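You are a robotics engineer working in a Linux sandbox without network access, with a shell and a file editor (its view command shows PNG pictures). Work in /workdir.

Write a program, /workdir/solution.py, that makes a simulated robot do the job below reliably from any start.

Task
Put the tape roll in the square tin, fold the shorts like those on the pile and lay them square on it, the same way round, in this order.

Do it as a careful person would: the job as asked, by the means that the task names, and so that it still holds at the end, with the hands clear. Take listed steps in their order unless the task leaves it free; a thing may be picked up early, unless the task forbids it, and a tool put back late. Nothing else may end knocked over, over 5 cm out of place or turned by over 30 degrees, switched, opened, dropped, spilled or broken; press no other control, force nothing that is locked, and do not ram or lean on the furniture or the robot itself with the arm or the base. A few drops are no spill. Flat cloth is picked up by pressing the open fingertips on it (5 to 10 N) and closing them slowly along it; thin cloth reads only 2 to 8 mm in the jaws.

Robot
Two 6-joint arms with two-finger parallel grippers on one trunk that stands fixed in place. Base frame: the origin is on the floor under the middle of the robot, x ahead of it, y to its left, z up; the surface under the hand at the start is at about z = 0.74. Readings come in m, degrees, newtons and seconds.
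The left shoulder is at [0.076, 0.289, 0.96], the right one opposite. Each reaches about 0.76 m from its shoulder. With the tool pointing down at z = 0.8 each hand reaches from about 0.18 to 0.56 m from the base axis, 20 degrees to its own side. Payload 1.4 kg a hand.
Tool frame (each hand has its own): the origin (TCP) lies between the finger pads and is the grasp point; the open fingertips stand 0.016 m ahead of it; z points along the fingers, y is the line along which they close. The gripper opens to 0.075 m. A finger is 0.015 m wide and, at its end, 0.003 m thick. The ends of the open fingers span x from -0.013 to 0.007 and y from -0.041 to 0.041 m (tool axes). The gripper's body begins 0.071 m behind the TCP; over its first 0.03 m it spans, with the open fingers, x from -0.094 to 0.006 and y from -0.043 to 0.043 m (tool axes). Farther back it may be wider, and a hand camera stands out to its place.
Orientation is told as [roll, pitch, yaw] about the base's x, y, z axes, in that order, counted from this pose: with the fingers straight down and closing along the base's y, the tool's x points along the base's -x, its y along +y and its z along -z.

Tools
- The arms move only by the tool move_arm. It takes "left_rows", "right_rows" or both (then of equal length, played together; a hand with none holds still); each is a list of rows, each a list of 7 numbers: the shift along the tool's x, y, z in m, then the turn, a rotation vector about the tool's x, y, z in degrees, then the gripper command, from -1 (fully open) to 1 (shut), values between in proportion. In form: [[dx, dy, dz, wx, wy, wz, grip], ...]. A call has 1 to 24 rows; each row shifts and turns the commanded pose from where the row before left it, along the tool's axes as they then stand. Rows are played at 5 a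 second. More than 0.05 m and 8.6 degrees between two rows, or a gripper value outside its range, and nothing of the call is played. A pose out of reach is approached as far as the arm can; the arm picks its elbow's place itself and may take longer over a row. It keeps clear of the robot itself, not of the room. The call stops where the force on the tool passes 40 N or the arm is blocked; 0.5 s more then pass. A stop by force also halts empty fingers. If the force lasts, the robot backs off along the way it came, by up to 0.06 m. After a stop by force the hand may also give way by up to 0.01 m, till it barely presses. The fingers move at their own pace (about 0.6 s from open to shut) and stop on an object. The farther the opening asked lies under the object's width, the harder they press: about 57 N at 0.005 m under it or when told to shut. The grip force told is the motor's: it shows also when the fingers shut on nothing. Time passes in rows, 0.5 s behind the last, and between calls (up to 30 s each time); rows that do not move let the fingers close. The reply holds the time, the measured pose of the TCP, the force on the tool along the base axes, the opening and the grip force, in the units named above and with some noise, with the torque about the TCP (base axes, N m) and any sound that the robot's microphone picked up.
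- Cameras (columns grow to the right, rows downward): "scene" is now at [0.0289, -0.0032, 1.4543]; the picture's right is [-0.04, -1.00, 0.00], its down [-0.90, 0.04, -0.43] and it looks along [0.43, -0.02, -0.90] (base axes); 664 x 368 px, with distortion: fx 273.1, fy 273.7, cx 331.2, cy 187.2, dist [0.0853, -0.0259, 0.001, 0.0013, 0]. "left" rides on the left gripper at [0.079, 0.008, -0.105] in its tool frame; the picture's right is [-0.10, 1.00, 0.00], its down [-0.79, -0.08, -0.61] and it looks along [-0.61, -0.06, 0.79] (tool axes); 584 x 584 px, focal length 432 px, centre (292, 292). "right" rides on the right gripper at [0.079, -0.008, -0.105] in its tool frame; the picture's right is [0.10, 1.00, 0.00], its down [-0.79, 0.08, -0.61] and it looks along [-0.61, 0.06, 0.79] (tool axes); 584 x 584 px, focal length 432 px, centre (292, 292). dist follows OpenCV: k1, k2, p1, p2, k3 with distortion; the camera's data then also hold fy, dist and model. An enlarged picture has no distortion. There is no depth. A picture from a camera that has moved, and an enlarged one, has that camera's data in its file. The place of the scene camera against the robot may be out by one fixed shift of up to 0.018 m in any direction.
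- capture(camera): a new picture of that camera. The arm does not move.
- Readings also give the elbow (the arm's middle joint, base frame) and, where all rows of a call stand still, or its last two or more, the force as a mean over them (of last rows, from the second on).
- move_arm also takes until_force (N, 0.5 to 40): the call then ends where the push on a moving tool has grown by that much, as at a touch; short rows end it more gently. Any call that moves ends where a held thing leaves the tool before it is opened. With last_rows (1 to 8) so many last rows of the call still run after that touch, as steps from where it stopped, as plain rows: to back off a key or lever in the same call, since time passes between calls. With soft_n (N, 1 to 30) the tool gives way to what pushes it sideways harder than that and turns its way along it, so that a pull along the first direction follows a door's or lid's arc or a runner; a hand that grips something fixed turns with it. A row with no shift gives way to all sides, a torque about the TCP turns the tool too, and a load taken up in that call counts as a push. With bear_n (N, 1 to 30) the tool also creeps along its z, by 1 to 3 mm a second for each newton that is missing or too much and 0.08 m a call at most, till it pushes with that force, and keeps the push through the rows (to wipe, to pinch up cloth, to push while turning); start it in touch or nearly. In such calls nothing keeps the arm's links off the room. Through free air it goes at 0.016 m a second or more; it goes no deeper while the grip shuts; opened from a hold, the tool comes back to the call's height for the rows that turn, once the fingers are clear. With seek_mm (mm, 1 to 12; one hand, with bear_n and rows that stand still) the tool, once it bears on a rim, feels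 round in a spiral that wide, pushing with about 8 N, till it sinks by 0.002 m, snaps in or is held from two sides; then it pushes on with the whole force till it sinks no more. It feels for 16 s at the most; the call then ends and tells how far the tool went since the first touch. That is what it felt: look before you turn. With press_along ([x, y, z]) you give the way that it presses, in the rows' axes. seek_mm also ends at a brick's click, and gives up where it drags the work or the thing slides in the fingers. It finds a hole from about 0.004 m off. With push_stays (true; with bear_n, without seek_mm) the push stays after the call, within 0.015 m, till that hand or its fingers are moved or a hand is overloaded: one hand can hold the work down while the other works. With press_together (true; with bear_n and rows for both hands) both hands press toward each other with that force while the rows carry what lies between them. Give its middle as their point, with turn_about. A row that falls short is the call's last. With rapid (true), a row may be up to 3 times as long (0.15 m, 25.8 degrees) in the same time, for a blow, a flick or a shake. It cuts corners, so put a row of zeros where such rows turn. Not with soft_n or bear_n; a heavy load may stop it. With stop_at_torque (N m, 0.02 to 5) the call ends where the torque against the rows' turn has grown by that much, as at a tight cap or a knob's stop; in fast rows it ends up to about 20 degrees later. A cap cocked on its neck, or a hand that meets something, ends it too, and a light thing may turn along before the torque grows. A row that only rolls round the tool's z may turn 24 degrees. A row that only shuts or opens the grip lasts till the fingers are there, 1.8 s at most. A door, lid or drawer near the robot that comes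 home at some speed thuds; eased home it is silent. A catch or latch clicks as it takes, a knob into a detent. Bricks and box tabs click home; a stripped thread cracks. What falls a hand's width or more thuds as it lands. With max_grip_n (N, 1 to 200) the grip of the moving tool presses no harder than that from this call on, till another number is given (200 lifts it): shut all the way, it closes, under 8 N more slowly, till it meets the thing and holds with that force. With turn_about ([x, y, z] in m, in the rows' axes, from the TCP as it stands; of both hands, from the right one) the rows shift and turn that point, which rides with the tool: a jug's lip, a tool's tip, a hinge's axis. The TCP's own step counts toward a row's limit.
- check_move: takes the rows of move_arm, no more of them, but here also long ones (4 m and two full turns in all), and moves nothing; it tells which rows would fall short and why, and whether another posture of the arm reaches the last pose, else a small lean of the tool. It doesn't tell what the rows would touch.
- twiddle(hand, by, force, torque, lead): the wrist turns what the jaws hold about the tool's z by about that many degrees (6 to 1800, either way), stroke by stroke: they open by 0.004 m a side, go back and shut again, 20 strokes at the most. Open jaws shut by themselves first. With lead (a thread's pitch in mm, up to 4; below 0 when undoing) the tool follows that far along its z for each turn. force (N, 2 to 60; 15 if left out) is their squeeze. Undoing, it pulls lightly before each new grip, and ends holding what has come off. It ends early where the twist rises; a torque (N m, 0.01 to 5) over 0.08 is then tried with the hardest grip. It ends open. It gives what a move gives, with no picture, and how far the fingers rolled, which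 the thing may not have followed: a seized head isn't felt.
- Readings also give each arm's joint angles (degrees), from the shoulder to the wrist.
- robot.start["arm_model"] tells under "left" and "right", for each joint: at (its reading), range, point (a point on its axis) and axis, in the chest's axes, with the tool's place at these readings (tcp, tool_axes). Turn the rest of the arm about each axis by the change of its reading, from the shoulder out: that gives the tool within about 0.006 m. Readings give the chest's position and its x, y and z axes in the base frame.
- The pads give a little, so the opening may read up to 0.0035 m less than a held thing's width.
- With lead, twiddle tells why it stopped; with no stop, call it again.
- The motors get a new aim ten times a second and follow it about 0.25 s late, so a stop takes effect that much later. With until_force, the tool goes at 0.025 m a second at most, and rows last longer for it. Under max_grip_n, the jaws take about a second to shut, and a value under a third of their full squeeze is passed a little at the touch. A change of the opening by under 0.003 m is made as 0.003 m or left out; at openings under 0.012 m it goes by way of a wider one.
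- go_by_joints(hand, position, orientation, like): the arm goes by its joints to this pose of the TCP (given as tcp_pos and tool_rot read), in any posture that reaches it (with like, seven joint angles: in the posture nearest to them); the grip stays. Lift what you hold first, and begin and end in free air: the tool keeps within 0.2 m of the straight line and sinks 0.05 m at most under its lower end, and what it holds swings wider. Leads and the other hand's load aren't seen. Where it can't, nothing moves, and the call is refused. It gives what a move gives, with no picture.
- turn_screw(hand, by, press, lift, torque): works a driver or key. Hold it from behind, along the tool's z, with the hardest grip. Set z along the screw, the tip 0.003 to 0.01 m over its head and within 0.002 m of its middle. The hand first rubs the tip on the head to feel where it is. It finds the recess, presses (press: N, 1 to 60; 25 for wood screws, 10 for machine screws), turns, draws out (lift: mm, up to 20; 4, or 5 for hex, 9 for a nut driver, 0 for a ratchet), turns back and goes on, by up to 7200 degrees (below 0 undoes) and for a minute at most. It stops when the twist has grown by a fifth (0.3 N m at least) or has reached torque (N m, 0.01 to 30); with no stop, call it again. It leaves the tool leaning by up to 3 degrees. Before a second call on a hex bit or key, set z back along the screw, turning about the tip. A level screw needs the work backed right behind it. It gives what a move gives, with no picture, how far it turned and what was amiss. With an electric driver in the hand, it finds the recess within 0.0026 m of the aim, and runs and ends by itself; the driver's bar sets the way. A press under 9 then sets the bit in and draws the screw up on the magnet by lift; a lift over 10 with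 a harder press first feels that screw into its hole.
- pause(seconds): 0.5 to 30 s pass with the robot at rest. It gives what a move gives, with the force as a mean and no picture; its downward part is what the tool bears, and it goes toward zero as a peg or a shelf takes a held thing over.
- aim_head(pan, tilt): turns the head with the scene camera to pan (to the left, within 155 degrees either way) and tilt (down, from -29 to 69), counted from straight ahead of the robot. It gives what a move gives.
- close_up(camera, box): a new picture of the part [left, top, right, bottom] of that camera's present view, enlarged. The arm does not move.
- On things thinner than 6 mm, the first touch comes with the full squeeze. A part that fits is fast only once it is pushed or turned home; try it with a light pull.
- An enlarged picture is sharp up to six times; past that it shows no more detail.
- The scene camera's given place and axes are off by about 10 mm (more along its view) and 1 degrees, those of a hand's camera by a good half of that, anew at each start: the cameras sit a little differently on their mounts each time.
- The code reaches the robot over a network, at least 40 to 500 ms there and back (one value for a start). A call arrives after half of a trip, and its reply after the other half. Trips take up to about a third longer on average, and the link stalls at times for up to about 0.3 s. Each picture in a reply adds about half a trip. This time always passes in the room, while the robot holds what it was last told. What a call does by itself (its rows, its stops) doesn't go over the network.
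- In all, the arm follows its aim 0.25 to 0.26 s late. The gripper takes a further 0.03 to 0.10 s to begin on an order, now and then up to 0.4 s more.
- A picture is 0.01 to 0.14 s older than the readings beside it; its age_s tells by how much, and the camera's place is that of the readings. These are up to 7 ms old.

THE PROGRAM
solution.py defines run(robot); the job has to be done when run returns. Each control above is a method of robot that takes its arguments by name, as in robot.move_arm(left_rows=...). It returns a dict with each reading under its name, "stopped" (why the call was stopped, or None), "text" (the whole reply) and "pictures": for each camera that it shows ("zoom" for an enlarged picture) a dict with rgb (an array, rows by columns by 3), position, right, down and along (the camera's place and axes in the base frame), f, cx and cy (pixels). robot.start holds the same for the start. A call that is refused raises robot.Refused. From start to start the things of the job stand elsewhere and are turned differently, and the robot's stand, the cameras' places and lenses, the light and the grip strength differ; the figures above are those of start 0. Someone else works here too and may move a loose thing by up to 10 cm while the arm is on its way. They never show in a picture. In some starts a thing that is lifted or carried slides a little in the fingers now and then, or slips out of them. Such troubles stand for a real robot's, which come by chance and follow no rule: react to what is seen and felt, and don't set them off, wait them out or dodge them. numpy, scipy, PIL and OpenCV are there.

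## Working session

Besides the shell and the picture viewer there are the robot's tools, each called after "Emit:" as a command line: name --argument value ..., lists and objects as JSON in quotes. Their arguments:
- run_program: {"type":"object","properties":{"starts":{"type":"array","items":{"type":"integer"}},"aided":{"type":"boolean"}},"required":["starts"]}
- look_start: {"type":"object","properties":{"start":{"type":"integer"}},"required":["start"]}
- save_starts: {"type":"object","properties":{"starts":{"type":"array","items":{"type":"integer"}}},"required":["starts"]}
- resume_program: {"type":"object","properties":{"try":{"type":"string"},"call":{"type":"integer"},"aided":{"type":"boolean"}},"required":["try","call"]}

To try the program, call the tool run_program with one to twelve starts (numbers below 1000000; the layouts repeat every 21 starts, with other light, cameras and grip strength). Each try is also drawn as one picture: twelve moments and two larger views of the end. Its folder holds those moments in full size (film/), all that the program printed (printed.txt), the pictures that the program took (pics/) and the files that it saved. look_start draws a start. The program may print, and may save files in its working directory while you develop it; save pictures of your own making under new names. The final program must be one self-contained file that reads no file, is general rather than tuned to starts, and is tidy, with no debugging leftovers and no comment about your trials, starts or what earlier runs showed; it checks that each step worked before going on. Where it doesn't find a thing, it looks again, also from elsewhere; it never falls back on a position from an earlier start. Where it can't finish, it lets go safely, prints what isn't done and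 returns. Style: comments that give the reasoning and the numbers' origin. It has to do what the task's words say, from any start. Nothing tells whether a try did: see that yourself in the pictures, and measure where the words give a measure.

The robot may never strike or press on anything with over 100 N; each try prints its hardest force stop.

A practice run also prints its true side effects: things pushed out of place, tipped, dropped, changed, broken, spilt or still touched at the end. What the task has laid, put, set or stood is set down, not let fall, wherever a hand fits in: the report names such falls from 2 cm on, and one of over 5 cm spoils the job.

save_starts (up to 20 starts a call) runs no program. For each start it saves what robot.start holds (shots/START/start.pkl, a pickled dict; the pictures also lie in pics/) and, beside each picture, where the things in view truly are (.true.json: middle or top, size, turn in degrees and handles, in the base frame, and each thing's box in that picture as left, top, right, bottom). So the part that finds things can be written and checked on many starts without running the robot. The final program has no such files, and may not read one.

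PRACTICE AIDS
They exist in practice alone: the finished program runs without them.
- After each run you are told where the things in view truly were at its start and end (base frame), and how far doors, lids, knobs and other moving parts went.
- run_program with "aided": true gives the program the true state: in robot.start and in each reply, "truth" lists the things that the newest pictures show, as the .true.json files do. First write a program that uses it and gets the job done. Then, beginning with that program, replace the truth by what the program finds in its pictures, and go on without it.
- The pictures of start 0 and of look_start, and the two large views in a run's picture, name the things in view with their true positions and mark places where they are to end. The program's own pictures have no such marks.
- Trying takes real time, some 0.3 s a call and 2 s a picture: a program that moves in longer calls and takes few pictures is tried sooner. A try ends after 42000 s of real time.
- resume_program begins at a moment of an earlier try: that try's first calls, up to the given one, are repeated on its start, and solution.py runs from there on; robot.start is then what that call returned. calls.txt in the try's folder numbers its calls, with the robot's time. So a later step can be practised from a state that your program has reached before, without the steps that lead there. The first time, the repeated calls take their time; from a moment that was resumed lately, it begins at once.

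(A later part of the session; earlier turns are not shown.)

```bash
cd /workdir && ls && ls dev src runs | head -100 && wc -l src/* && cat src/a_geometry.py
```

```text
dev
log.txt
m0.png
m1.png
pics
runs
shots
solution.py
src
start0
z.png
z2.png
dev:
build.py
calib.py
chain.py
chain2.py
dry.py
dry2.py
e1.py
hook.py
kin.py
layouts.pkl
lib0.py
lib1.py
mont.py
own.npy
p1.py
p2.py
p3.py
p4.py
p5.py
p5b.py
p6.py
p7.py
par.npy
piles.py
q1.py
q2.py
q3.py
q4.py
q5.py
q6.py
see1.py
see2.py
t1.py
t2.py
t3.py
t4.py
t5.py
t6.py
tops.py
vis.py

runs:
002_start9
003_start21
003_start22
003_start23
003_start24
003_start25
003_start26
003_start27
003_start28
003_start29
003_start30
004_start9
005_start0
006_start1
007_start1
008_start1
009_start1
010_start0
011_start13
011_start16
011_start3
011_start9
012_start0
012_start1
012_start10
012_start11
012_start2
012_start3
012_start4
012_start5
012_start6
012_start7
012_start8
012_start9
013_start10
013_start11
013_start12
013_start13
013_start14
013_start15
013_start16
013_start17
013_start18
013_start19
013_start8
013_start9
014_start10
014_start11
014_start12
014_start13
014_start14
014_start15
014_start16
014_start17
014_start18
014_start19
014_start8
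  161 src/a_geometry.py
  103 src/b_arms.py
  269 src/c_vision.py
  266 src/d_job.py
  799 total
"""Put the tape roll in the tin, fold the shorts and lay them on the pile.

The shorts on the pile are folded twice: one leg over the other, then the legs
under the seat, so that the waistband shows on top at the far side. The left
hand makes the first fold in one stroke. For the second, both hands pinch up
the fold line and lift it, so that seat and legs hang side by side, and spread
them on the pile from its far edge toward the robot.

The scene camera gives the layout. It and the arms' readings are each out by
centimetres, so before every contact the hand's own camera tells where the
fingertips really are against the thing to be touched.

Lengths are in m, angles in degrees, places in the base frame. A pose is
(point, R): the middle of the fingertips' lower edge and the tool's axes.
"""
import re

import cv2
import numpy as np
from scipy.ndimage import map_coordinates
from scipy.optimize import least_squares
from scipy.spatial import cKDTree
from scipy.spatial.transform import Rotation

TABLE = 0.74
OPEN = 0.075
Z = np.array([0.0, 0.0, 1.0])
DOWN = np.diag([-1.0, 1.0, -1.0])  # the tool's axes at roll, pitch and yaw 0
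SIDE = {"left": 1.0, "right": -1.0}


class Failed(Exception):
    """A step could not be done; the text says why."""


# ------------------------------------------------------------------ geometry

def norm(v):
    return np.linalg.norm(v, axis=-1)


def at(point, z):
    return np.array([point[0], point[1], z], float)


def axes(heading):
    """The level unit vectors along a heading and to the left of it."""
    c, s = np.cos(np.radians(heading)), np.sin(np.radians(heading))
    return np.array([c, s, 0.0]), np.array([-s, c, 0.0])


def heading_of(v):
    return np.degrees(np.arctan2(v[1], v[0]))


def rot(axis, degrees):
    return Rotation.from_rotvec(np.asarray(axis) / norm(axis) * degrees, degrees=True).as_matrix()


def turn_between(A, B):
    """The rotation vector from axes A to axes B, in A's axes."""
    return Rotation.from_matrix(A.T @ B).as_rotvec(degrees=True)


def slerp(A, B, t):
    return A @ Rotation.from_rotvec(t * turn_between(A, B), degrees=True).as_matrix()


def tool(heading, lean=0.0, roll=0.0):
    """Fingers down, their tips leaning toward a heading, rolled about themselves."""
    return rot(Z, heading) @ rot([0, 1, 0], -lean) @ rot(Z, roll) @ DOWN


def tip(R):
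    """From the TCP to the lowest part of the fingers' ends (x -0.013 to 0.007, z 0.016)."""
    return R @ [np.clip(-0.003 - 0.1 * R[2, 0], -0.013, 0.007), 0, 0.016]


# ---------------------------------------------------------------- kinematics

# Link lengths and joint ranges, read off robot.start["arm_model"].
SHOULDER, UPPER_ARM, FOREARM, WRIST, HAND, HAND_OFFSET = 0.02, 0.264, 0.2522, 0.074, 0.1663, 0.044
ELBOW_STRAIGHT = 13.76
LOWEST = np.array([-150, -85, 0, -84, -84, -115])
HIGHEST = np.array([150, 116, 172, 84, 84, 115])
# Shoulder to wrist is 0.516 with a straight elbow. Plans keep some of that in hand.
EASY, FULL = 0.495, 0.511
STIFFNESS = np.array([80, 80, 80, 20, 20, 20])  # N m/rad: the joints' give under a press


def base(hand):
    return np.array([0.06, 0.3 * SIDE[hand], 0.96])


def bearing(hand, point):
    return heading_of(point - base(hand))


def joints(hand, point, R):
    """The joint angles for a pose, and the stretch from shoulder to wrist that it takes."""
    wrist = point - tip(R) - HAND * R[:, 2] - HAND_OFFSET * R[:, 0] - base(hand)
    out, across = axes(heading_of(wrist))
    sideways = R[:, 2] @ across
    link = R[:, 2] - sideways * across
    link /= norm(link)
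    r, h = (wrist - WRIST * link) @ out - SHOULDER, (wrist - WRIST * link)[2]
    stretch, a, b = np.hypot(r, h), UPPER_ARM, FOREARM
    rise = np.arctan2(h, r) + np.arccos(np.clip((a * a + stretch ** 2 - b * b) / (2 * a * stretch), -1, 1))
    bend = np.arccos(np.clip((stretch ** 2 - a * a - b * b) / (2 * a * b), -1, 1))
    q2, q3 = 90 - np.degrees(rise), ELBOW_STRAIGHT + np.degrees(bend)
    q4 = np.degrees(np.arctan2(-link[2], link @ out)) + 90 - q2 - q3
    x = np.cross(across, link)
    q6 = np.degrees(np.arctan2(np.cross(x, R[:, 0]) @ R[:, 2], x @ R[:, 0]))
    return np.array([heading_of(wrist), q2, q3, q4, np.degrees(np.arcsin(sideways)), q6]), stretch


def pose_at(hand, q):
    out, across = axes(q[0])
    upper, fore, link = (rot(across, -rise) @ out for rise in
                         (90 - q[1], 90 + ELBOW_STRAIGHT - q[1] - q[2], 90 - q[1] - q[2] - q[3]))
    z = np.cos(np.radians(q[4])) * link + np.sin(np.radians(q[4])) * across
    x = rot(z, q[5]) @ np.cross(across, link)
    R = np.column_stack([x, np.cross(z, x), z])
    wrist = base(hand) + SHOULDER * out + UPPER_ARM * upper + FOREARM * fore + WRIST * link
    return wrist + HAND * z + HAND_OFFSET * x + tip(R), R


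def reaches(hand, point, R, limit=EASY):
    q, stretch = joints(hand, point, R)
    return stretch <= limit and np.all(q > LOWEST) and np.all(q < HIGHEST)


def leaned(hand, points, R):
    """R with the fingertips leaning outward just enough to reach all the points."""
    across = axes(bearing(hand, points[0]))[1]
    for lean in range(0, 80, 2):
        if all(reaches(hand, p, rot(across, -lean) @ R) for p in points):
            return rot(across, -lean) @ R
    raise Failed(f"the {hand} hand can't reach {np.round(points[0], 2)}")


def stretched(hand, point, R, limit=EASY):
    """R turned as little as needed toward the arm's own line, or None if nothing reaches."""
    if reaches(hand, point, R, limit):
        return R
    away = point - base(hand)
    straight = tool(bearing(hand, point) - 10 * SIDE[hand],
                    90 + np.degrees(np.arctan2(away[2], norm(away[:2]))), -90 * SIDE[hand])
    turned = (slerp(R, straight, t) for t in np.linspace(0.025, 1, 40))
    return next((Q for Q in turned if reaches(hand, point, Q, limit)), None)


def pressing(hand, point, R, force):
    """The command that makes the soft arm rest at a pose and press straight down there.

    Aiming straight below the table would also skid and tilt the fingers, since
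    the wrist gives four times as easily as the shoulder.
    """
    q = joints(hand, point, R)[0]
    lever = np.array([pose_at(hand, q + d)[0][2] - pose_at(hand, q - d)[0][2] for d in np.eye(6) / 2])
    return pose_at(hand, q - np.degrees(force * np.degrees(lever) / STIFFNESS))
```

```bash
cd /workdir && cat src/b_arms.py src/c_vision.py
```

```text
# -------------------------------------------------------------------- motion

class Arms:
    """Plays paths given in the base frame. A waypoint is (point, R, opening)."""

    def __init__(self, robot):
        self.robot = robot
        self.reply = robot.pause(seconds=0.5)
        self.aim = {h: (*self.pose(h), OPEN if self.width(h) > 0.06 else 0.0) for h in SIDE}

    def pose(self, hand):
        R = Rotation.from_euler("xyz", self.reply[hand + "_tool_rot"], degrees=True).as_matrix() @ DOWN
        return self.reply[hand + "_tcp_pos"] + tip(R), R

    def width(self, hand):
        return self.reply[hand + "_width"]

    def rows(self, paths, speed):
        """Cuts the paths into steps that move_arm takes: [(index, {hand: (row, waypoint)})]."""
        steps, last = [], dict(self.aim)
        for index, goals in enumerate(zip(*paths.values())):
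            legs = {h: (last[h], goal) for h, goal in zip(paths, goals)}
            count = 1 + int(max(max(norm(q - tip(Q) - p + tip(R)) / 0.0495, norm(turn_between(R, Q)) / 8.5)
                                for (p, R, _), (q, Q, _) in legs.values()) / speed)
            for t in np.arange(1, count + 1) / count:
                step = {}
                for h, ((p, R, _), (q, Q, opening)) in legs.items():
                    way, before, S = q - tip(Q) - p + tip(R), last[h][1], slerp(R, Q, t)
                    last[h] = (p - tip(R) + t * way + tip(S), S, opening)
                    row = [*before.T @ way / count, *turn_between(before, S), np.clip(1 - 2 * opening / OPEN, -1, 1)]
                    step[h] = ([round(float(x), 6) for x in row], last[h])
                steps.append((index, step))
        return steps

    def play(self, paths, cloth=False, **options):
        """Plays the hands' paths together and tells whether they ran to their end.

        Cloth that settles in the jaws is reported as having left them, so with
        cloth such a stop is played through; the caller checks the opening.
        """
        def eased(hand, point, R, opening):
            Q = stretched(hand, point, R, FULL)
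            return point, R if Q is None else Q, opening

        paths = {h: [eased(h, *w) for w in path] for h, path in paths.items()}
        for _ in range(12):
            steps = self.rows(paths, 3 if options.get("rapid") else 1)
            batch = steps[:24]
            self.reply = self.robot.move_arm(**{h + "_rows": [s[h][0] for _, s in batch] for h in paths}, **options)
            stop = self.reply["stopped"] or next((k for k in self.reply if "out of reach" in k), None)
            if stop:
                row = re.search(r"row (\d+)", stop)
                index, step = batch[min(int(row.group(1)), len(batch)) - 1 if row else 0]
                self.aim.update({h: (*self.pose(h), step[h][1][2]) for h in paths})
                if not (cloth and "left the tool" in stop):
                    return False
            else:
                self.aim.update({h: batch[-1][1][h][1] for h in paths})
                if len(steps) == len(batch):
                    return True
                index = steps[24][0]
            paths = {h: path[index:] for h, path in paths.items()}
        return False

    def go(self, goals, step=0.04, **options):
        """Straight lines to a waypoint for each hand, in rows of the given length."""
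        count = 1 + int(max(norm(goal[0] - self.aim[h][0]) for h, goal in goals.items()) / step)
        return self.play({h: [(self.aim[h][0] + t * (p - self.aim[h][0]), slerp(self.aim[h][1], R, t), opening)
                              for t in np.arange(1, count + 1) / count]
                          for h, (p, R, opening) in goals.items()}, **options)

    def shift(self, hands, by, **options):
        return self.go({h: (self.aim[h][0] + by, *self.aim[h][1:]) for h in hands}, **options)

    def grip(self, hands, *openings, **options):
        return self.play({h: [(*self.aim[h][:2], w) for w in openings] for h in hands}, **options)

    def travel(self, goals):
        """A quick way through free air. Even steps of the joints keep within their ranges."""
        ends = {h: (joints(h, *self.aim[h][:2])[0], joints(h, *goal[:2])[0]) for h, goal in goals.items()}
        count = 1 + int(max(np.max(abs(b - a) / [9, 11, 15, 18, 18, 22]) for a, b in ends.values()))
        paths = {h: [] for h in goals}
        for h, (a, b) in ends.items():
            start, end = self.aim[h][0], goals[h][0]
            for t in np.arange(1, count) / count:
                q = a + t * (b - a)
                arch = min(0.06, 0.3 * norm((end - start)[:2])) * np.sin(np.pi * t)
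                while pose_at(h, q)[0][2] < min(start[2] + t * (end[2] - start[2]) + arch, 0.92) and q[1] > LOWEST[1]:
                    q[1] -= 1
                paths[h].append((*pose_at(h, q), goals[h][2]))
            paths[h].append(goals[h])
        return self.play(paths, rapid=True)

    def park(self, hands=SIDE):
        """Swings the open hands up and outward, out of the scene camera's view of the table."""
        goals = {h: (at(base(h) + 0.3 * axes(75 * SIDE[h])[0], 0.99), tool(75 * SIDE[h], 10), OPEN) for h in hands}
        goals = {h: goal for h, goal in goals.items() if norm(goal[0] - self.aim[h][0]) > 0.02}
        if goals and not self.travel(goals):
            for h in goals:
                self.shift([h], 0.05 * Z)
                self.travel({h: goals[h]})


# -------------------------------------------------------------------- vision

CELL = 0.002  # of a top view: a little finer than the scene camera's pixels on the table


def project(pic, points):
    d = np.asarray(points, float) - pic["position"]
    depth = np.maximum(d @ pic["along"], 1e-3)
    x, y = d @ pic["right"] / depth, d @ pic["down"] / depth
    if "dist" in pic:
        k1, k2, p1, p2, k3 = pic["dist"]
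        r2 = np.minimum(x * x + y * y, 2.5)  # outside the picture the polynomial would fold back
        s = 1 + k1 * r2 + k2 * r2 ** 2 + k3 * r2 ** 3
        x, y = x * s + 2 * p1 * x * y + p2 * (r2 + 2 * x * x), y * s + p1 * (r2 + 2 * y * y) + 2 * p2 * x * y
    return np.stack([pic["f"] * x + pic["cx"], pic.get("fy", pic["f"]) * y + pic["cy"]], -1)


def ground(pic, pixels, z):
    """Where the rays through pixels of an undistorted picture meet the height z."""
    x, y = ((pixels - [pic["cx"], pic["cy"]]) / pic["f"]).T
    rays = pic["along"] + np.outer(x, pic["right"]) + np.outer(y, pic["down"])
    return pic["position"] + rays * ((z - pic["position"][2]) / np.minimum(rays[:, 2], -1e-3))[:, None]


def moved(pic, shift, turn=(0, 0, 0), about=(0, 0, 0)):
    """The picture with its camera shifted, and turned (in radians) about a point."""
    Q = Rotation.from_rotvec(turn).as_matrix()
    return {**pic, "position": about + Q @ (np.asarray(pic["position"]) - about) + shift,
            **{k: Q @ pic[k] for k in ("right", "down", "along")}}


def channels(rgb):
    return np.moveaxis(cv2.GaussianBlur(np.asarray(rgb, np.float32), (0, 0), 0.8), -1, 0)


def blue(rgb):
    """Cloth. The colour tests are ratios, for any light, with a floor against grain."""
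    r, g, b = channels(rgb)
    return np.uint8(b - np.maximum(r, g) > 7 + 0.11 * b)


def red(rgb):
    r, g, b = channels(rgb)
    return np.uint8(r - np.maximum(g, b) > 8 + 0.3 * r)


def square(size):
    return np.ones((size, size), np.uint8)


class TopView:
    """A picture redrawn from above, as if all in it lay at the height z."""

    def __init__(self, pic, z, low=(0.05, -0.7), high=(1.05, 0.8)):
        self.low = np.array(low[:2])
        X, Y = np.meshgrid(np.arange(low[0], high[0], CELL), np.arange(low[1], high[1], CELL))
        pixels = np.float32(project(pic, np.stack([X, Y, np.full_like(X, z)], -1)))
        self.seen = np.uint8(np.all((pixels >= 0) & (pixels + 1 <= pic["rgb"].shape[1::-1]), -1))
        self.rgb = cv2.remap(np.float32(pic["rgb"]), pixels, None, cv2.INTER_LINEAR)

    def place(self, cells):
        xy = self.low + np.asarray(cells, float) * CELL
        return np.concatenate([xy, np.zeros_like(xy[..., :1])], -1)


def find_tape(pic, **region):
    """The middle of the red ring, 0.05 across and 0.019 high, or None."""
    view = TopView(pic, TABLE + 0.01, **region)
    rings = cv2.findContours(red(view.rgb), cv2.RETR_EXTERNAL, cv2.CHAIN_APPROX_NONE)[0]
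    found = []
    for ring in rings:
        m = cv2.moments(cv2.convexHull(ring))
        area = m["m00"] * CELL ** 2  # 0.002 from above, more with its side in view
        if 0.0012 < area < 0.0045 and cv2.minEnclosingCircle(ring)[1] * CELL < 0.045:
            found.append((abs(area - 0.0025), view.place([m["m10"] / m["m00"], m["m01"] / m["m00"]])))
    return min(found, key=lambda f: f[0])[1] if found else None


def find_tin(pic, least, **region):
    """The middle and heading of the tin, or None.

    Its colour is much like the table's, so it is found by its rim: four edges
    in a square of 0.108, 0.03 up, round a plain floor. Four clear edges score 1.
    """
    view = TopView(pic, TABLE + 0.03, **region)
    usable = cv2.erode(view.seen & ~(blue(view.rgb) | red(view.rgb)), square(7))
    gy, gx = np.gradient(np.log(channels(view.rgb)[0] + 15) / 0.05)
    X, Y = np.meshgrid(*[np.arange(-40, 41) * CELL] * 2)

    def mean(contrast, where):
        return cv2.filter2D(np.float32(np.tanh(np.maximum(contrast, 0)) * usable), -1,
                            np.float32(where / where.sum()), borderType=cv2.BORDER_CONSTANT).clip(0)

    clutter = mean(np.hypot(gx, gy), np.hypot(X, Y) < 0.03)
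    best = None
    for heading in range(-45, 45, 5):
        sides = [mean(abs(c * gx + s * gy) - abs(c * gy - s * gx),
                      (abs(c * X + s * Y - 0.054) < 0.0026) & (abs(c * Y - s * X) < 0.046))
                 for c, s, _ in (axes(heading + a)[0] for a in (0, 90, 180, 270))]
        _, score, _, cell = cv2.minMaxLoc(np.mean(np.sqrt(sides), axis=0) ** 2 - 0.5 * clutter)
        if score > least:
            least, best = score, (view.place(cell), heading)
    return best


class Cloth:
    """A patch of cloth in a scene picture, taken as an upright slab between two heights."""

    def __init__(self, view, contour, levels):
        self.low, self.levels = view.low, levels
        self.outline = view.place(contour[:, 0])
        self.middle = self.outline.mean(axis=0)
        self.area = cv2.contourArea(contour) * CELL ** 2
        mask = cv2.drawContours(np.zeros_like(view.seen), [contour], 0, 1, -1)
        outside, inside = (cv2.distanceTransform(m, cv2.DIST_L2, cv2.DIST_MASK_PRECISE) for m in (1 - mask, mask))
        self.field = cv2.GaussianBlur(outside - inside, (0, 0), 1.0) * CELL

    def distance(self, points):
        """How far the points lie outside the outline; below 0 inside."""
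        return map_coordinates(self.field, ((points[:, :2] - self.low) / CELL).T[::-1], order=1, mode="nearest")


def cloths(pic, low, high):
    """The garments in a scene picture, from left to right, for edges this far above the table."""
    views = [TopView(pic, TABLE + z) for z in (low, high)]
    mask = cv2.morphologyEx(blue(views[0].rgb) & blue(views[1].rgb), cv2.MORPH_OPEN, square(3))
    found = [Cloth(views[0], c, (TABLE + low, TABLE + high))
             for c in cv2.findContours(mask, cv2.RETR_EXTERNAL, cv2.CHAIN_APPROX_NONE)[0]
             if cv2.contourArea(c) * CELL ** 2 > 0.04]  # folded shorts cover 0.07 square metres
    return sorted(found, key=lambda c: -c.middle[1])


def edge(outline, out, start, end):
    """A point on the outline's side that faces `out`, between two fractions of its breadth, and its normal."""
    along = outline @ np.cross(Z, out)
    cuts = along.min() + np.ptp(along) * np.linspace(start, end, 16)
    strips = (outline[(along >= a) & (along <= b)] for a, b in zip(cuts, cuts[1:]))
    points = np.array([strip[np.argmax(strip @ out)] for strip in strips if len(strip)])
    dx, dy, x, y = cv2.fitLine(np.float32(points[:, :2] * 1000), cv2.DIST_HUBER, 0, 0.01, 0.001)[:, 0]
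    normal = np.array([dy, -dx, 0], float)
    return np.array([x, y, 0]) / 1000, normal * np.sign(normal @ out)


class Frame:
    """Level axes that lie with a garment: u toward the waistband, v to the left."""

    def __init__(self, cloth, origin, heading):
        self.cloth, self.origin, self.heading = cloth, origin, heading
        self.u, self.v = axes(heading)

    def point(self, u, v, z=TABLE):
        return at(self.origin + u * self.u + v * self.v, z)

    def coordinates(self, points):
        return (points - self.origin) @ self.u, (points - self.origin) @ self.v


def pile_frame(cloth):
    """From the pile's near left corner, where its two folds meet.

    The heading comes from the left and far sides: the near one also shows the lower pair.
    """
    outline = cloth.outline
    u, v = axes(min(range(-44, 45), key=lambda a: np.prod(np.ptp(outline @ np.transpose(axes(a)), axis=0))))
    near, (left, to_left), (_, ahead) = edge(outline, -u, 0.1, 0.8)[0], edge(outline, v, 0.15, 0.85), edge(outline, u, 0.5, 0.92)
    heading = (heading_of(to_left) - 90 + heading_of(ahead)) / 2
    u, v = axes(heading)
    return Frame(cloth, (near @ u) * u + (left @ v) * v, heading)


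def shorts_frame(cloth):
    """From the middle of the flat shorts' waist edge, along the line that they are symmetric about."""
    outline = cloth.outline
    waist, ahead = edge(outline, axes(0)[0], 0.38, 0.62)
    upper = outline[(waist - outline) @ ahead < 0.4][::3]  # the robot's own plate may hide the hems
    tree = cKDTree(outline)

    def mismatch(x):
        v = axes(x[0])[1]
        return tree.query(upper - 2 * np.outer(upper @ v - x[1], v))[0]

    across = upper @ axes(heading_of(ahead))[1]
    heading, middle = least_squares(mismatch, [heading_of(ahead), (across.max() + across.min()) / 2],
                                    x_scale=[1, 0.005], loss="soft_l1", f_scale=0.003).x
    u, v = axes(heading)
    top = outline[(abs(outline @ v - middle) < 0.15) & (outline @ u > np.max(outline @ u) - 0.04)]
    return Frame(cloth, np.median(top @ u) * u + middle * v, heading)


def mount_error(pic, point, R):
    """How far a hand's camera sits from its given place (tool axes), or None.

    It is the shift that puts the open fingertips where they show against cloth.
    """
    tips = np.array([point - tip(R) + R @ [0.007, y, 0.016] for y in (-0.039, 0.039)])
    bright = channels(pic["rgb"]).max(axis=0)
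    cloth = cv2.medianBlur(blue(pic["rgb"]), 5)
    seen = []
    for (x, y), outward in zip(project(pic, tips).astype(int), (-35, 35)):
        row, column = y + 150, x + outward  # well inside that finger
        shade = np.median(bright[row - 8:row + 8, column - 8:column + 8])
        dark = np.uint8(bright < 1.3 * shade + 30) & ~cloth
        labels = cv2.connectedComponents(cv2.morphologyEx(dark, cv2.MORPH_OPEN, square(7)))[1]
        rows, columns = np.nonzero(labels[y - 70:y + 60, x - 60:x + 60] == labels[row, column])
        if not labels[row, column] or not len(rows) or rows.min() == 0:
            return None
        seen.append([x - 60 + columns[rows < rows.min() + 4].mean(), y - 71 + rows.min()])
    fit = least_squares(lambda d: (project(moved(pic, R @ d), tips) - seen).ravel(), np.zeros(3), x_scale=0.01)
    return fit.x if abs(fit.fun).max() < 8 else None


def free_view(pic, point, R):
    """The part of a hand's picture that its open fingers and its body leave free."""
    def pixels(corners):
        return project(pic, point - tip(R) + np.array(corners) @ R.T).astype(np.int32)

    free = np.zeros(pic["rgb"].shape[:2], np.uint8)
    free[4:pixels([[0.006, 0, -0.045]])[0, 1], 4:-4] = 1
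    finger = np.array([[0.007, 0.037, 0.016], [0.007, 0.042, 0.016], [-0.013, 0.036, 0.016],
                       [-0.05, 0.034, -0.06], [0.007, 0.066, -0.045]])
    for side in (-1, 1):
        hull = cv2.convexHull(pixels(finger * [1, side, 1]))
        cv2.polylines(cv2.fillPoly(free, [hull], 0), [hull], True, 0, 30)
    return free


def locate(pic, point, R, garments):
    """Where the fingertips, read at `point`, lie among the scene picture's garments, or None.

    The hand is shifted and turned till the cloth's edges in its picture fall on their outlines.
    """
    cloth = cv2.medianBlur(blue(pic["rgb"]), 7)
    if cloth.sum() < 2000:
        return None
    bright = channels(pic["rgb"]).max(axis=0)
    # The gaps between layers are too dark to show a colour.
    cloth |= cv2.morphologyEx(cloth, cv2.MORPH_CLOSE, square(41)) & (bright < 0.5 * np.median(bright[cloth > 0]))
    free = free_view(pic, point, R)

    def sample(mask, step):
        """Pixels near the fingers, weighted down with distance (the hand's tilt) and slant (the cloth's height)."""
        pixels = np.argwhere(mask)[::step, ::-1]
        places = ground(pic, pixels, TABLE)
        far = norm(places - point)
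        slant = norm((places - pic["position"])[:, :2]) / (pic["position"][2] - TABLE)
        return pixels[far < 0.2], 1 / (0.001 + 0.02 * far + 0.003 * slant)[far < 0.2]

    spread = np.array([0.02, 0.02, 0.006, 0.04, 0.04, 0.06])  # the likely errors, in m and radians

    def distance(error, pixels):
        camera = moved(pic, *np.split(error * spread, 2), point)
        return np.min([g.distance(ground(camera, pixels, z)) for g in garments for z in g.levels], axis=0)

    (area, area_weight), (rim, weight) = sample(free, 211), sample((cv2.dilate(cloth, square(3)) - cloth) & free, 4)
    if len(rim) < 40:
        return None
    sign = np.where(cloth[area[:, 1], area[:, 0]], 1, -1)
    steps = np.arange(-3, 3.1, 0.5)
    guesses = sorted((np.array([x, y, 0, 0, 0, 0]) for x in steps for y in steps),
                     key=lambda error: np.clip(distance(error, area) * sign, 0, 0.01) @ area_weight)

    def misfit(error):
        return np.r_[np.arctan(distance(error, rim) * weight) * np.sqrt(150 / len(rim)), error]

    error = min((least_squares(misfit, guess, max_nfev=30) for guess in guesses[:6]), key=lambda f: f.cost).x
    fitting = np.mean(abs(distance(error, rim) * weight) < 1)
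    return point + (error * spread)[:3] if fitting > 0.7 else None
```

```bash
cd /workdir && cat src/d_job.py && cat dev/e1.py dev/hook.py dev/build.py
```

```text
# ------------------------------------------------------------------- the job

VIEWS = [(0, 60), (0, 52), (-15, 62), (15, 62), (-30, 55)]  # the head's pan and tilt; the first shows the whole table
FLAT, HALVED, PILED = (0.003, 0.007), (0.004, 0.010), (0.007, 0.026)  # heights between which cloth edges lie
PILE_TOP = TABLE + 0.032

K = dict(tilt=4, inset=0.01, short=0.015, F=22, together=True, flap=0.283, stop=-0.008)


def clearance(point, tin):
    """How far a point lies outside the tin's rim; below 0 inside."""
    middle, heading = tin
    return np.max(abs(np.array(axes(heading)) @ (point - middle))) - 0.055


class Job:
    def __init__(self, robot):
        self.robot, self.arms = robot, Arms(robot)
        self.view = None
        self.mount = {h: np.zeros(3) for h in SIDE}

    # ---- looking

    def search(self, what, finder):
        """Clears the view and turns the head till finder makes something of its picture."""
        self.arms.park()
        for view in sorted(VIEWS, key=lambda v: v != self.view):
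            if view != self.view:
                self.robot.aim_head(pan=view[0], tilt=view[1])
                self.view = view
            found = finder(self.robot.capture(camera="scene")["pictures"]["scene"])
            if found is not None:
                return found
        raise Failed(f"can't see {what}")

    def garments(self, levels):
        """The shorts, with their edges at these heights, and the pile."""
        def finder(pic):
            low, high = cloths(pic, *levels), cloths(pic, *PILED)
            if len(low) < 2 or len(high) < 2:
                return None
            return max(low, key=lambda c: c.area), min(high, key=lambda c: c.area)

        return self.search("the shorts and the pile lying apart", finder)

    def hand_picture(self, hand):
        pic = self.robot.capture(camera=hand)["pictures"][hand]
        return moved(pic, self.arms.pose(hand)[1] @ self.mount[hand])

    def approach(self, goals, way):
        """Comes to the waypoints along the same last stretch each time, so that friction and play repeat."""
        starts = {h: (p - way, R, opening) for h, (p, R, opening) in goals.items()}
        if not self.arms.travel(starts) and not all(self.arms.travel({h: starts[h]}) for h in starts):
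            raise Failed("an arm is blocked")
        self.arms.go(goals, step=0.02)

    def sight(self, poses, way, garments):
        """The level corrections that bring the fingertips truly to these poses, or None."""
        corrections = {h: np.zeros(3) for h in poses}
        for _ in range(3):
            self.approach({h: (p + corrections[h], R, OPEN) for h, (p, R) in poses.items()}, way)
            places = {h: locate(self.hand_picture(h), *self.arms.pose(h), garments) for h in poses}
            if any(place is None for place in places.values()):
                return None
            errors = {h: at(poses[h][0] - places[h], 0) for h in poses}
            corrections = {h: corrections[h] + errors[h] for h in poses}
            if max(map(norm, errors.values())) < 0.012:  # what is left after so small a step is a few mm
                break
        return corrections

    def check_cameras(self):
        """Measures how the hand cameras sit, with the fingers held over the plain cloth."""
        shorts = shorts_frame(self.garments(FLAT)[0])
        hands = list(SIDE)
        for u in (-0.33, -0.38, -0.3):
            points = {h: shorts.point(u, 0.2 * SIDE[h], TABLE + 0.04) for h in hands}
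            self.approach({h: (p, leaned(h, [p], tool(bearing(h, p))), OPEN) for h, p in points.items()}, -0.04 * Z)
            for hand in points:
                error = mount_error(self.hand_picture(hand), *self.arms.pose(hand))
                if error is not None:
                    self.mount[hand] = error
                    hands.remove(hand)
            if not hands:
                return

    # ---- the tape

    def stow_tape(self):
        def finder(pic):
            tape, tin = find_tape(pic), find_tin(pic, 0.42, high=(0.9, 0.4))
            return None if tape is None or tin is None else (tape, tin, cloths(pic, *FLAT))

        for _ in range(8):
            tape, tin, garments = self.search("the tape roll and the tin", finder)
            if clearance(tape, tin) < -0.02:  # its radius, less the camera's error
                return
            if self.pick_tape(tape, tin, garments):
                self.place_tape(tin)
            self.arms.grip(["right"], max(0.06, self.arms.aim["right"][2]), max_grip_n=200)
            self.arms.shift(["right"], 0.09 * Z, step=0.03)
        raise Failed("the tape roll won't go into the tin")

    def centre_over(self, finder):
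        """Steers the right hand over what finder sees in its camera. False if that is gone or far off."""
        for _ in range(4):
            point = self.arms.pose("right")[0]
            place = finder(self.hand_picture("right"), low=point - 0.2, high=point + 0.2)
            if place is None:
                return False
            error = at(place - point, 0)
            if not self.arms.shift(["right"], error, step=0.02):
                return False
            if norm(error) < 0.006:  # half the room between the roll and an open finger
                return True
        return False

    def lower_to(self, z):
        """Lowers the right hand slowly and tells whether it got down, or stands on something 15 mm high."""
        self.arms.shift(["right"], (z - self.arms.pose("right")[0][2]) * Z, step=0.008)
        return self.arms.pose("right")[0][2] < z + 0.01

    def pick_tape(self, tape, tin, garments):
        # One lean that reaches both roll and tin keeps the roll level all the way.
        low = at(tape, TABLE)
        as_far = at(base("right") + norm((tin[0] - base("right"))[:2]) * axes(bearing("right", tape))[0], TABLE)

        def room(R):
            fingers = tape + np.outer([-0.04, 0.04], R[:, 1])
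            gaps = [clearance(f, tin) - 0.015 for f in fingers] + [g.distance(fingers).min() for g in garments]
            return min(0.03, *gaps) - OPEN * abs(R[2, 1])

        R = max((leaned("right", [low, as_far], tool(bearing("right", tape) + roll))
                 for roll in sorted(range(-75, 91, 15), key=abs)), key=room)
        self.approach({"right": (at(tape, TABLE + 0.055), R, OPEN)}, -0.04 * Z)
        if not (self.centre_over(find_tape) and self.lower_to(TABLE + 0.002)):
            return False
        self.arms.grip(["right"], 0, max_grip_n=30)  # firm, yet gentle on the card core
        return self.holds_tape()

    def holds_tape(self):
        return self.arms.width("right") > 0.015

    def place_tape(self, tin):
        """Sets the held roll down in the tin or, if the tin isn't there, back where it was."""
        def tin_middle(pic, **region):
            found = find_tin(pic, 0.26, **region)  # the roll hides a corner
            return found and found[0]

        start, R, _ = self.arms.aim["right"]
        over = at(tin[0], TABLE + 0.05)
        # The fingers have the most room to open along a diagonal of the tin.
        swing = bearing("right", over) - bearing("right", start)
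        diagonal = swing + (tin[1] - heading_of(R[:, 1]) - swing) % 90 - 45
        Q = rot(Z, diagonal if reaches("right", at(over, TABLE), rot(Z, diagonal) @ R) else swing) @ R
        self.arms.go({"right": (at(start, over[2]), R, 0)}, step=0.015)
        if not self.holds_tape():
            return
        over[2] += over[2] - self.arms.pose("right")[0][2]  # the arm sags
        self.arms.go({"right": (at(start, over[2]), R, 0)})
        if not self.holds_tape() or not self.arms.go({"right": (over, Q, 0)}, step=0.025):
            return
        if self.centre_over(tin_middle) and self.holds_tape() and self.lower_to(TABLE + 0.005):
            return
        if self.holds_tape():
            self.arms.go({"right": (at(self.arms.aim["right"][0], over[2]), Q, 0)})
            self.arms.go({"right": (at(start, over[2]), R, 0)}, step=0.025)
            self.lower_to(TABLE + 0.002)

    # ---- the shorts

    def pinch(self, poses, way, opening, forces):
        """Presses the open fingertips on the cloth and shuts them slowly."""
        self.approach({h: (at(p, TABLE + 0.04), R, opening) for h, (p, R) in poses.items()}, way)
        self.arms.play({h: [(at(p, TABLE + z), R, opening) for z in (0.03, 0.02, 0.013, 0.006)] +
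                        [(*pressing(h, at(p, TABLE), R, t * forces[h]), opening) for t in (0, 0.2, 0.45, 0.75, 1)]
                        for h, (p, R) in poses.items()})
        self.arms.grip(poses, *np.linspace(opening, 0, 9)[1:], cloth=True)

    def fold_in_half(self):
        garments = self.garments(FLAT)
        shorts = shorts_frame(garments[0])
        along, across = shorts.coordinates(garments[0].outline)
        u = along.min() + 0.07
        half = np.ptp(across[abs(along - u) < 0.004]) / 2
        start, end = shorts.point(u, half - K["inset"], TABLE + 0.04), shorts.point(u, K["short"] - half, TABLE + 0.035)
        grips = (rot(shorts.u, -K["tilt"]) @ tool(shorts.heading, lean) for lean in range(0, 45, 3))
        R = next((R for R in grips if reaches("left", at(start, TABLE - 0.02), R)), None)
        if R is None:
            raise Failed("the left hem is out of reach")
        Q = leaned("left", [at(end - 0.06 * shorts.v, TABLE)], R)
        way = -0.04 * (shorts.v + Z)
        end = end + self.sight({"left": (end, Q)}, way, garments)["left"]
        start = start + self.sight({"left": (start, R)}, way, garments)["left"]
        for attempt in range(3):
            self.pinch({"left": (start, R)}, way, 0.05, {"left": 8 + 3 * attempt})
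            if self.arms.width("left") > 0.001:
                break
            self.arms.shift(["left"], 0.07 * Z)
            start = start - 0.006 * shorts.v
        stroke = [(at(start + t * (end - start) + 0.03 * np.sin(np.pi * t) * shorts.u,
                      TABLE + 0.03 + 0.035 * min(1, 5 * t, 5 - 5 * t)), slerp(R, Q, t * t), 0) for t in np.linspace(0, 1, 19)]
        self.arms.play({"left": stroke + [(at(end, TABLE + 0.01), Q, 0)]}, cloth=True)
        sweep = [(0, 0.01), (0.015, 0.01), (0.03, 0.01), (0.045, 0.01), (0.055, 0.013), (0.055, 0.05), (0.05, 0.09)]
        self.arms.play({"left": [(at(end - s * shorts.v, TABLE + z), Q, 0.03) for s, z in sweep]}, cloth=True)
        return shorts

    def take_up(self, shorts):
        garments = self.garments(HALVED)
        pile = pile_frame(garments[1])
        along, across = shorts.coordinates(garments[0].outline)
        u = -K["flap"]
        fold, seam = across[abs(along - u - 0.05) < 0.02].max(), across[abs(along - u - 0.02) < 0.004].min()
        points = {"left": shorts.point(u, fold - 0.04, TABLE + 0.045), "right": shorts.point(u, seam + 0.045, TABLE + 0.045)}
        stances = sorted(((yaw, lean) for yaw in range(0, 46, 5) for lean in range(22, 39, 2)), key=lambda s: 1.5 * s[0] + s[1])
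        holds = {}
        for h, p in points.items():
            grips = (tool(shorts.heading - SIDE[h] * (90 - yaw), lean) for yaw, lean in stances)
            holds[h] = (p, next(R for R in grips if reaches(h, at(p, TABLE), R, 0.5)))
        ends = {}
        for h, (p, R) in holds.items():
            q = pile.point(K["stop"], 0.004 + shorts.coordinates(p)[1] - fold, PILE_TOP + 0.04)
            ends[h] = (q, stretched(h, q, rot(pile.v, -55) @ rot(Z, pile.heading - shorts.heading) @ R))
        fix = self.sight(ends, -0.05 * (pile.u + Z), garments)
        ends = {h: (p + fix[h], R) for h, (p, R) in ends.items()}
        self.arms.shift(SIDE, 0.06 * Z)
        way = 0.03 * shorts.v - 0.04 * Z
        fix = self.sight(holds, way, garments)
        holds = {h: (p + fix[h], R) for h, (p, R) in holds.items()}
        for hands in [SIDE] if K["together"] else [["right"], ["left"]]:
            self.pinch({h: holds[h] for h in hands}, way, OPEN, {"left": 14, "right": K["F"]})
        self.arms.go({h: (at(p, TABLE + 0.08), R, 0) for h, (p, R) in holds.items()}, step=0.03, cloth=True)
        return pile, ends

    def spread(self, pile, ends, ahead, swing, drop):
        high = PILE_TOP + 0.315

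        def pose(hand, s, z):
            point = at(ends[hand][0] + s * pile.u, z)
            R = rot(pile.v, -15 * np.clip((z - PILE_TOP - 0.02) / 0.1, 0, 1)) @ ends[hand][1]
            return point, stretched(hand, point, R, 0.503), 0

        far = next(s for s in np.arange(ahead, -0.1, -0.005)
                   if all(pose(h, s, z)[1] is not None for h in SIDE for z in (high, high - 0.21)))
        paths = {}
        for h in SIDE:
            (p, R, _), (q, Q, _) = self.arms.aim[h], pose(h, far - sum(swing), high)
            paths[h] = [(at(p + (q - p) * t ** 2.5, p[2] + (high - p[2]) * min(1, 1.6 * t)), slerp(R, Q, min(1, 1.4 * t)), 0)
                        for t in np.sin(np.linspace(0, np.pi / 2, 19)[1:])]
        self.arms.play(paths, cloth=True)
        self.robot.pause(seconds=0.7)
        steps = [(far - sum(swing) + s, high) for s in np.cumsum(swing)] + [(far, high - d) for d in np.cumsum(drop)]
        self.arms.play({h: [(pose(h, s, z)[0], pose(h, far, z)[1], 0) for s, z in steps] for h in SIDE}, cloth=True, rapid=True)
        self.landed(far)
        z = steps[-1][1]
        self.arms.play({h: [pose(h, far * t, PILE_TOP + 0.018 + (z - PILE_TOP - 0.018) * t ** 1.3) for t in np.linspace(1, 0, 10)[1:]]
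                        for h in SIDE}, cloth=True)

    def landed(self, far):
        pass

    def let_go(self):
        self.arms.grip(SIDE, 0.025)
        self.arms.play({h: [(p + s * (Z - R[:, 2]), R, opening) for s in (0.01, 0.024, 0.04, 0.07)]
                        for h, (p, R, opening) in self.arms.aim.items()}, cloth=True)
def run(robot):
    setup(robot); k = G.k; G.job = job = Job(Spy(robot))
    K.update(tilt=(3, 7)[k % 2], inset=(0.005, 0.015)[k // 2 % 2], F=(18, 25)[k // 4 % 2], together=k % 3 != 0)
    log("variant", K)
    job.check_cameras(); job.stow_tape()
    shorts = job.fold_in_half(); job.arms.park(); report("folded", G.shorts)
    pile, ends = job.take_up(shorts)
    V = dict(P=(0.2, (0.1, 0.06), (0.03, 0.14, 0.04)), W=(0.2, (-0.06, -0.06, 0.06, 0.06), (0.03, 0.14, 0.04)), X=(0.1, (-0.07, -0.11, 0.11, 0.07), (0.03, 0.14, 0.04)), Q=(0.3, (-0.035, -0.035, 0.035, 0.035), (0.03, 0.08)))
    Job.landed = lambda s, far: report(f"  landed {far:.3f}", G.pile)
    for n in np.roll(list(V), k):
        job.spread(pile, ends, *V[n]); report("laid " + n, G.pile)
    job.let_go(); job.arms.park(); report("end", G.pile)


# ==== development only
import pickle, builtins, time, traceback
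LOG = open('log.txt', 'w')
def log(*a): builtins.print(*a, file=LOG, flush=True)
HEMS = [[0.2965, 0.1975], [0.2695, 0.2555], [0.275, 0.2665], [0.214, 0.186], [0.2865, 0.2805], [0.2135, 0.282], [0.2965, 0.16], [0.277, 0.29], [0.246, 0.276], [0.187, 0.174], [0.271, 0.274], [0.255, 0.306], [0.306, 0.226], [0.194, 0.1845], [0.282, 0.234], [0.2935, 0.173], [0.212, 0.1665], [0.243, 0.248], [0.2285, 0.203], [0.2945, 0.293]]
PILES = @PILES@
def things(r):
    t = r.get("truth", []); return t["things"] if isinstance(t, dict) else t
def mm(v): return "(" + ",".join(f"{1000*x:.0f}" for x in v) + ")"
class G: pass
def setup(robot):
    G.robot = robot; t = [t for t in things(robot.start) if t["name"] == "blue work shorts"][0]; C = np.array(t["own_corners"])
    hem = at((C[0] + C[1]) / 2, 0); G.k = int(np.argmin([norm(hem[:2] - q) for q in HEMS]))
    G.shorts = Frame(None, hem, heading_of((C[2] + C[3]) / 2 - hem)); x, y, a = PILES[G.k]; G.pile = Frame(None, np.array([x, y, 0]), a)
    log("pile", G.k, x, y, a)
def report(tag, frame, zoom=True):
    c = project(G.robot.capture(camera="scene")["pictures"]["scene"], frame.point(0.2, -0.15)) if not hasattr(frame, "c") else frame.c; frame.c = c
    r = G.robot.close_up(camera="scene", box=[int(c[0] - 130), max(0, int(c[1] - 90)), int(c[0] + 130), int(c[1] + 100)])
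    for t in things(r):
        if t["name"] == "blue work shorts":
            C = np.array(t["own_corners"] + [t["neck"]]); a, b = frame.coordinates(C)
            log(tag, " ".join(f"{n}({x*100:.1f},{y*100:.1f},{(c[2]-TABLE)*100:.1f})" for n, x, y, c in zip(("HL", "HR", "WR", "WL", "N"), a, b, C)), "top", t["top_z"], t["lies_open"], "w", mm([G.job.arms.width(h) * 10 for h in SIDE]))
def wrap(cls, name, after):
    f = getattr(cls, name)
    def g(self, *a, **k):
        r = f(self, *a, **k); after(self, r, *a, **k); return r
    setattr(cls, name, g)
def _play(self, r, paths, **k):
    if not r: log("  PLAY failed", round(self.reply["time"], 1), self.reply["stopped"], [(k, v) for k, v in self.reply.items() if "reach" in k])
wrap(Arms, "play", _play)
wrap(Job, "sight", lambda s, r, *a: log("  sight", r and {h[0]: mm(v[:2]) for h, v in r.items()}))
wrap(Job, "check_cameras", lambda s, r: log("  mount", {h[0]: mm(v) for h, v in s.mount.items()}))
wrap(Job, "pick_tape", lambda s, r, *a: log("  pick", r, mm(s.arms.pose("right")[0]), s.arms.width("right")))
wrap(Job, "place_tape", lambda s, r, *a: log("  place", mm(s.arms.pose("right")[0]), s.arms.width("right"), s.arms.reply["time"]))
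wrap(Job, "pinch", lambda s, r, poses, *a: log("  pinch", *[f"{h[0]} w={s.arms.width(h)*1000:.1f} d={mm(s.arms.pose(h)[0]-at(p,TABLE))} r={np.round(R@turn_between(R,s.arms.pose(h)[1])).astype(int)} F={np.round(s.arms.reply[h+'_force']).astype(int)}" for h, (p, R) in poses.items()]))
_locate = locate
def locate(pic, point, R, garments):
    r = _locate(pic, point, R, garments); log("    locate", None if r is None else mm(r - point)); return r
class Spy:
    def __init__(s, r): s.r = r
    def __getattr__(s, n): return getattr(s.r, n)
    def move_arm(s, **k):
        r = s.r.move_arm(**k)
        if r["stopped"]: log("    stop", round(r["time"], 1), r["stopped"][:70])
        return r
"""build.py [experiment] : joins the parts into solution.py"""
import sys,glob,pickle
s=''.join(open(f).read() for f in sorted(glob.glob('/workdir/src/[a-z]_*.py')))
if len(sys.argv)>1:
    L=pickle.load(open('/workdir/dev/layouts.pkl','rb'))
    s+=open('/workdir/dev/hook.py').read().replace('@PILES@',str([[round(float(x),4) for x in (*L[k]['o'][:2],L[k]['ppsi'])] for k in range(20)]))+open(f'/workdir/dev/{sys.argv[1]}.py').read()
open('/workdir/solution.py','w').write(s)
```

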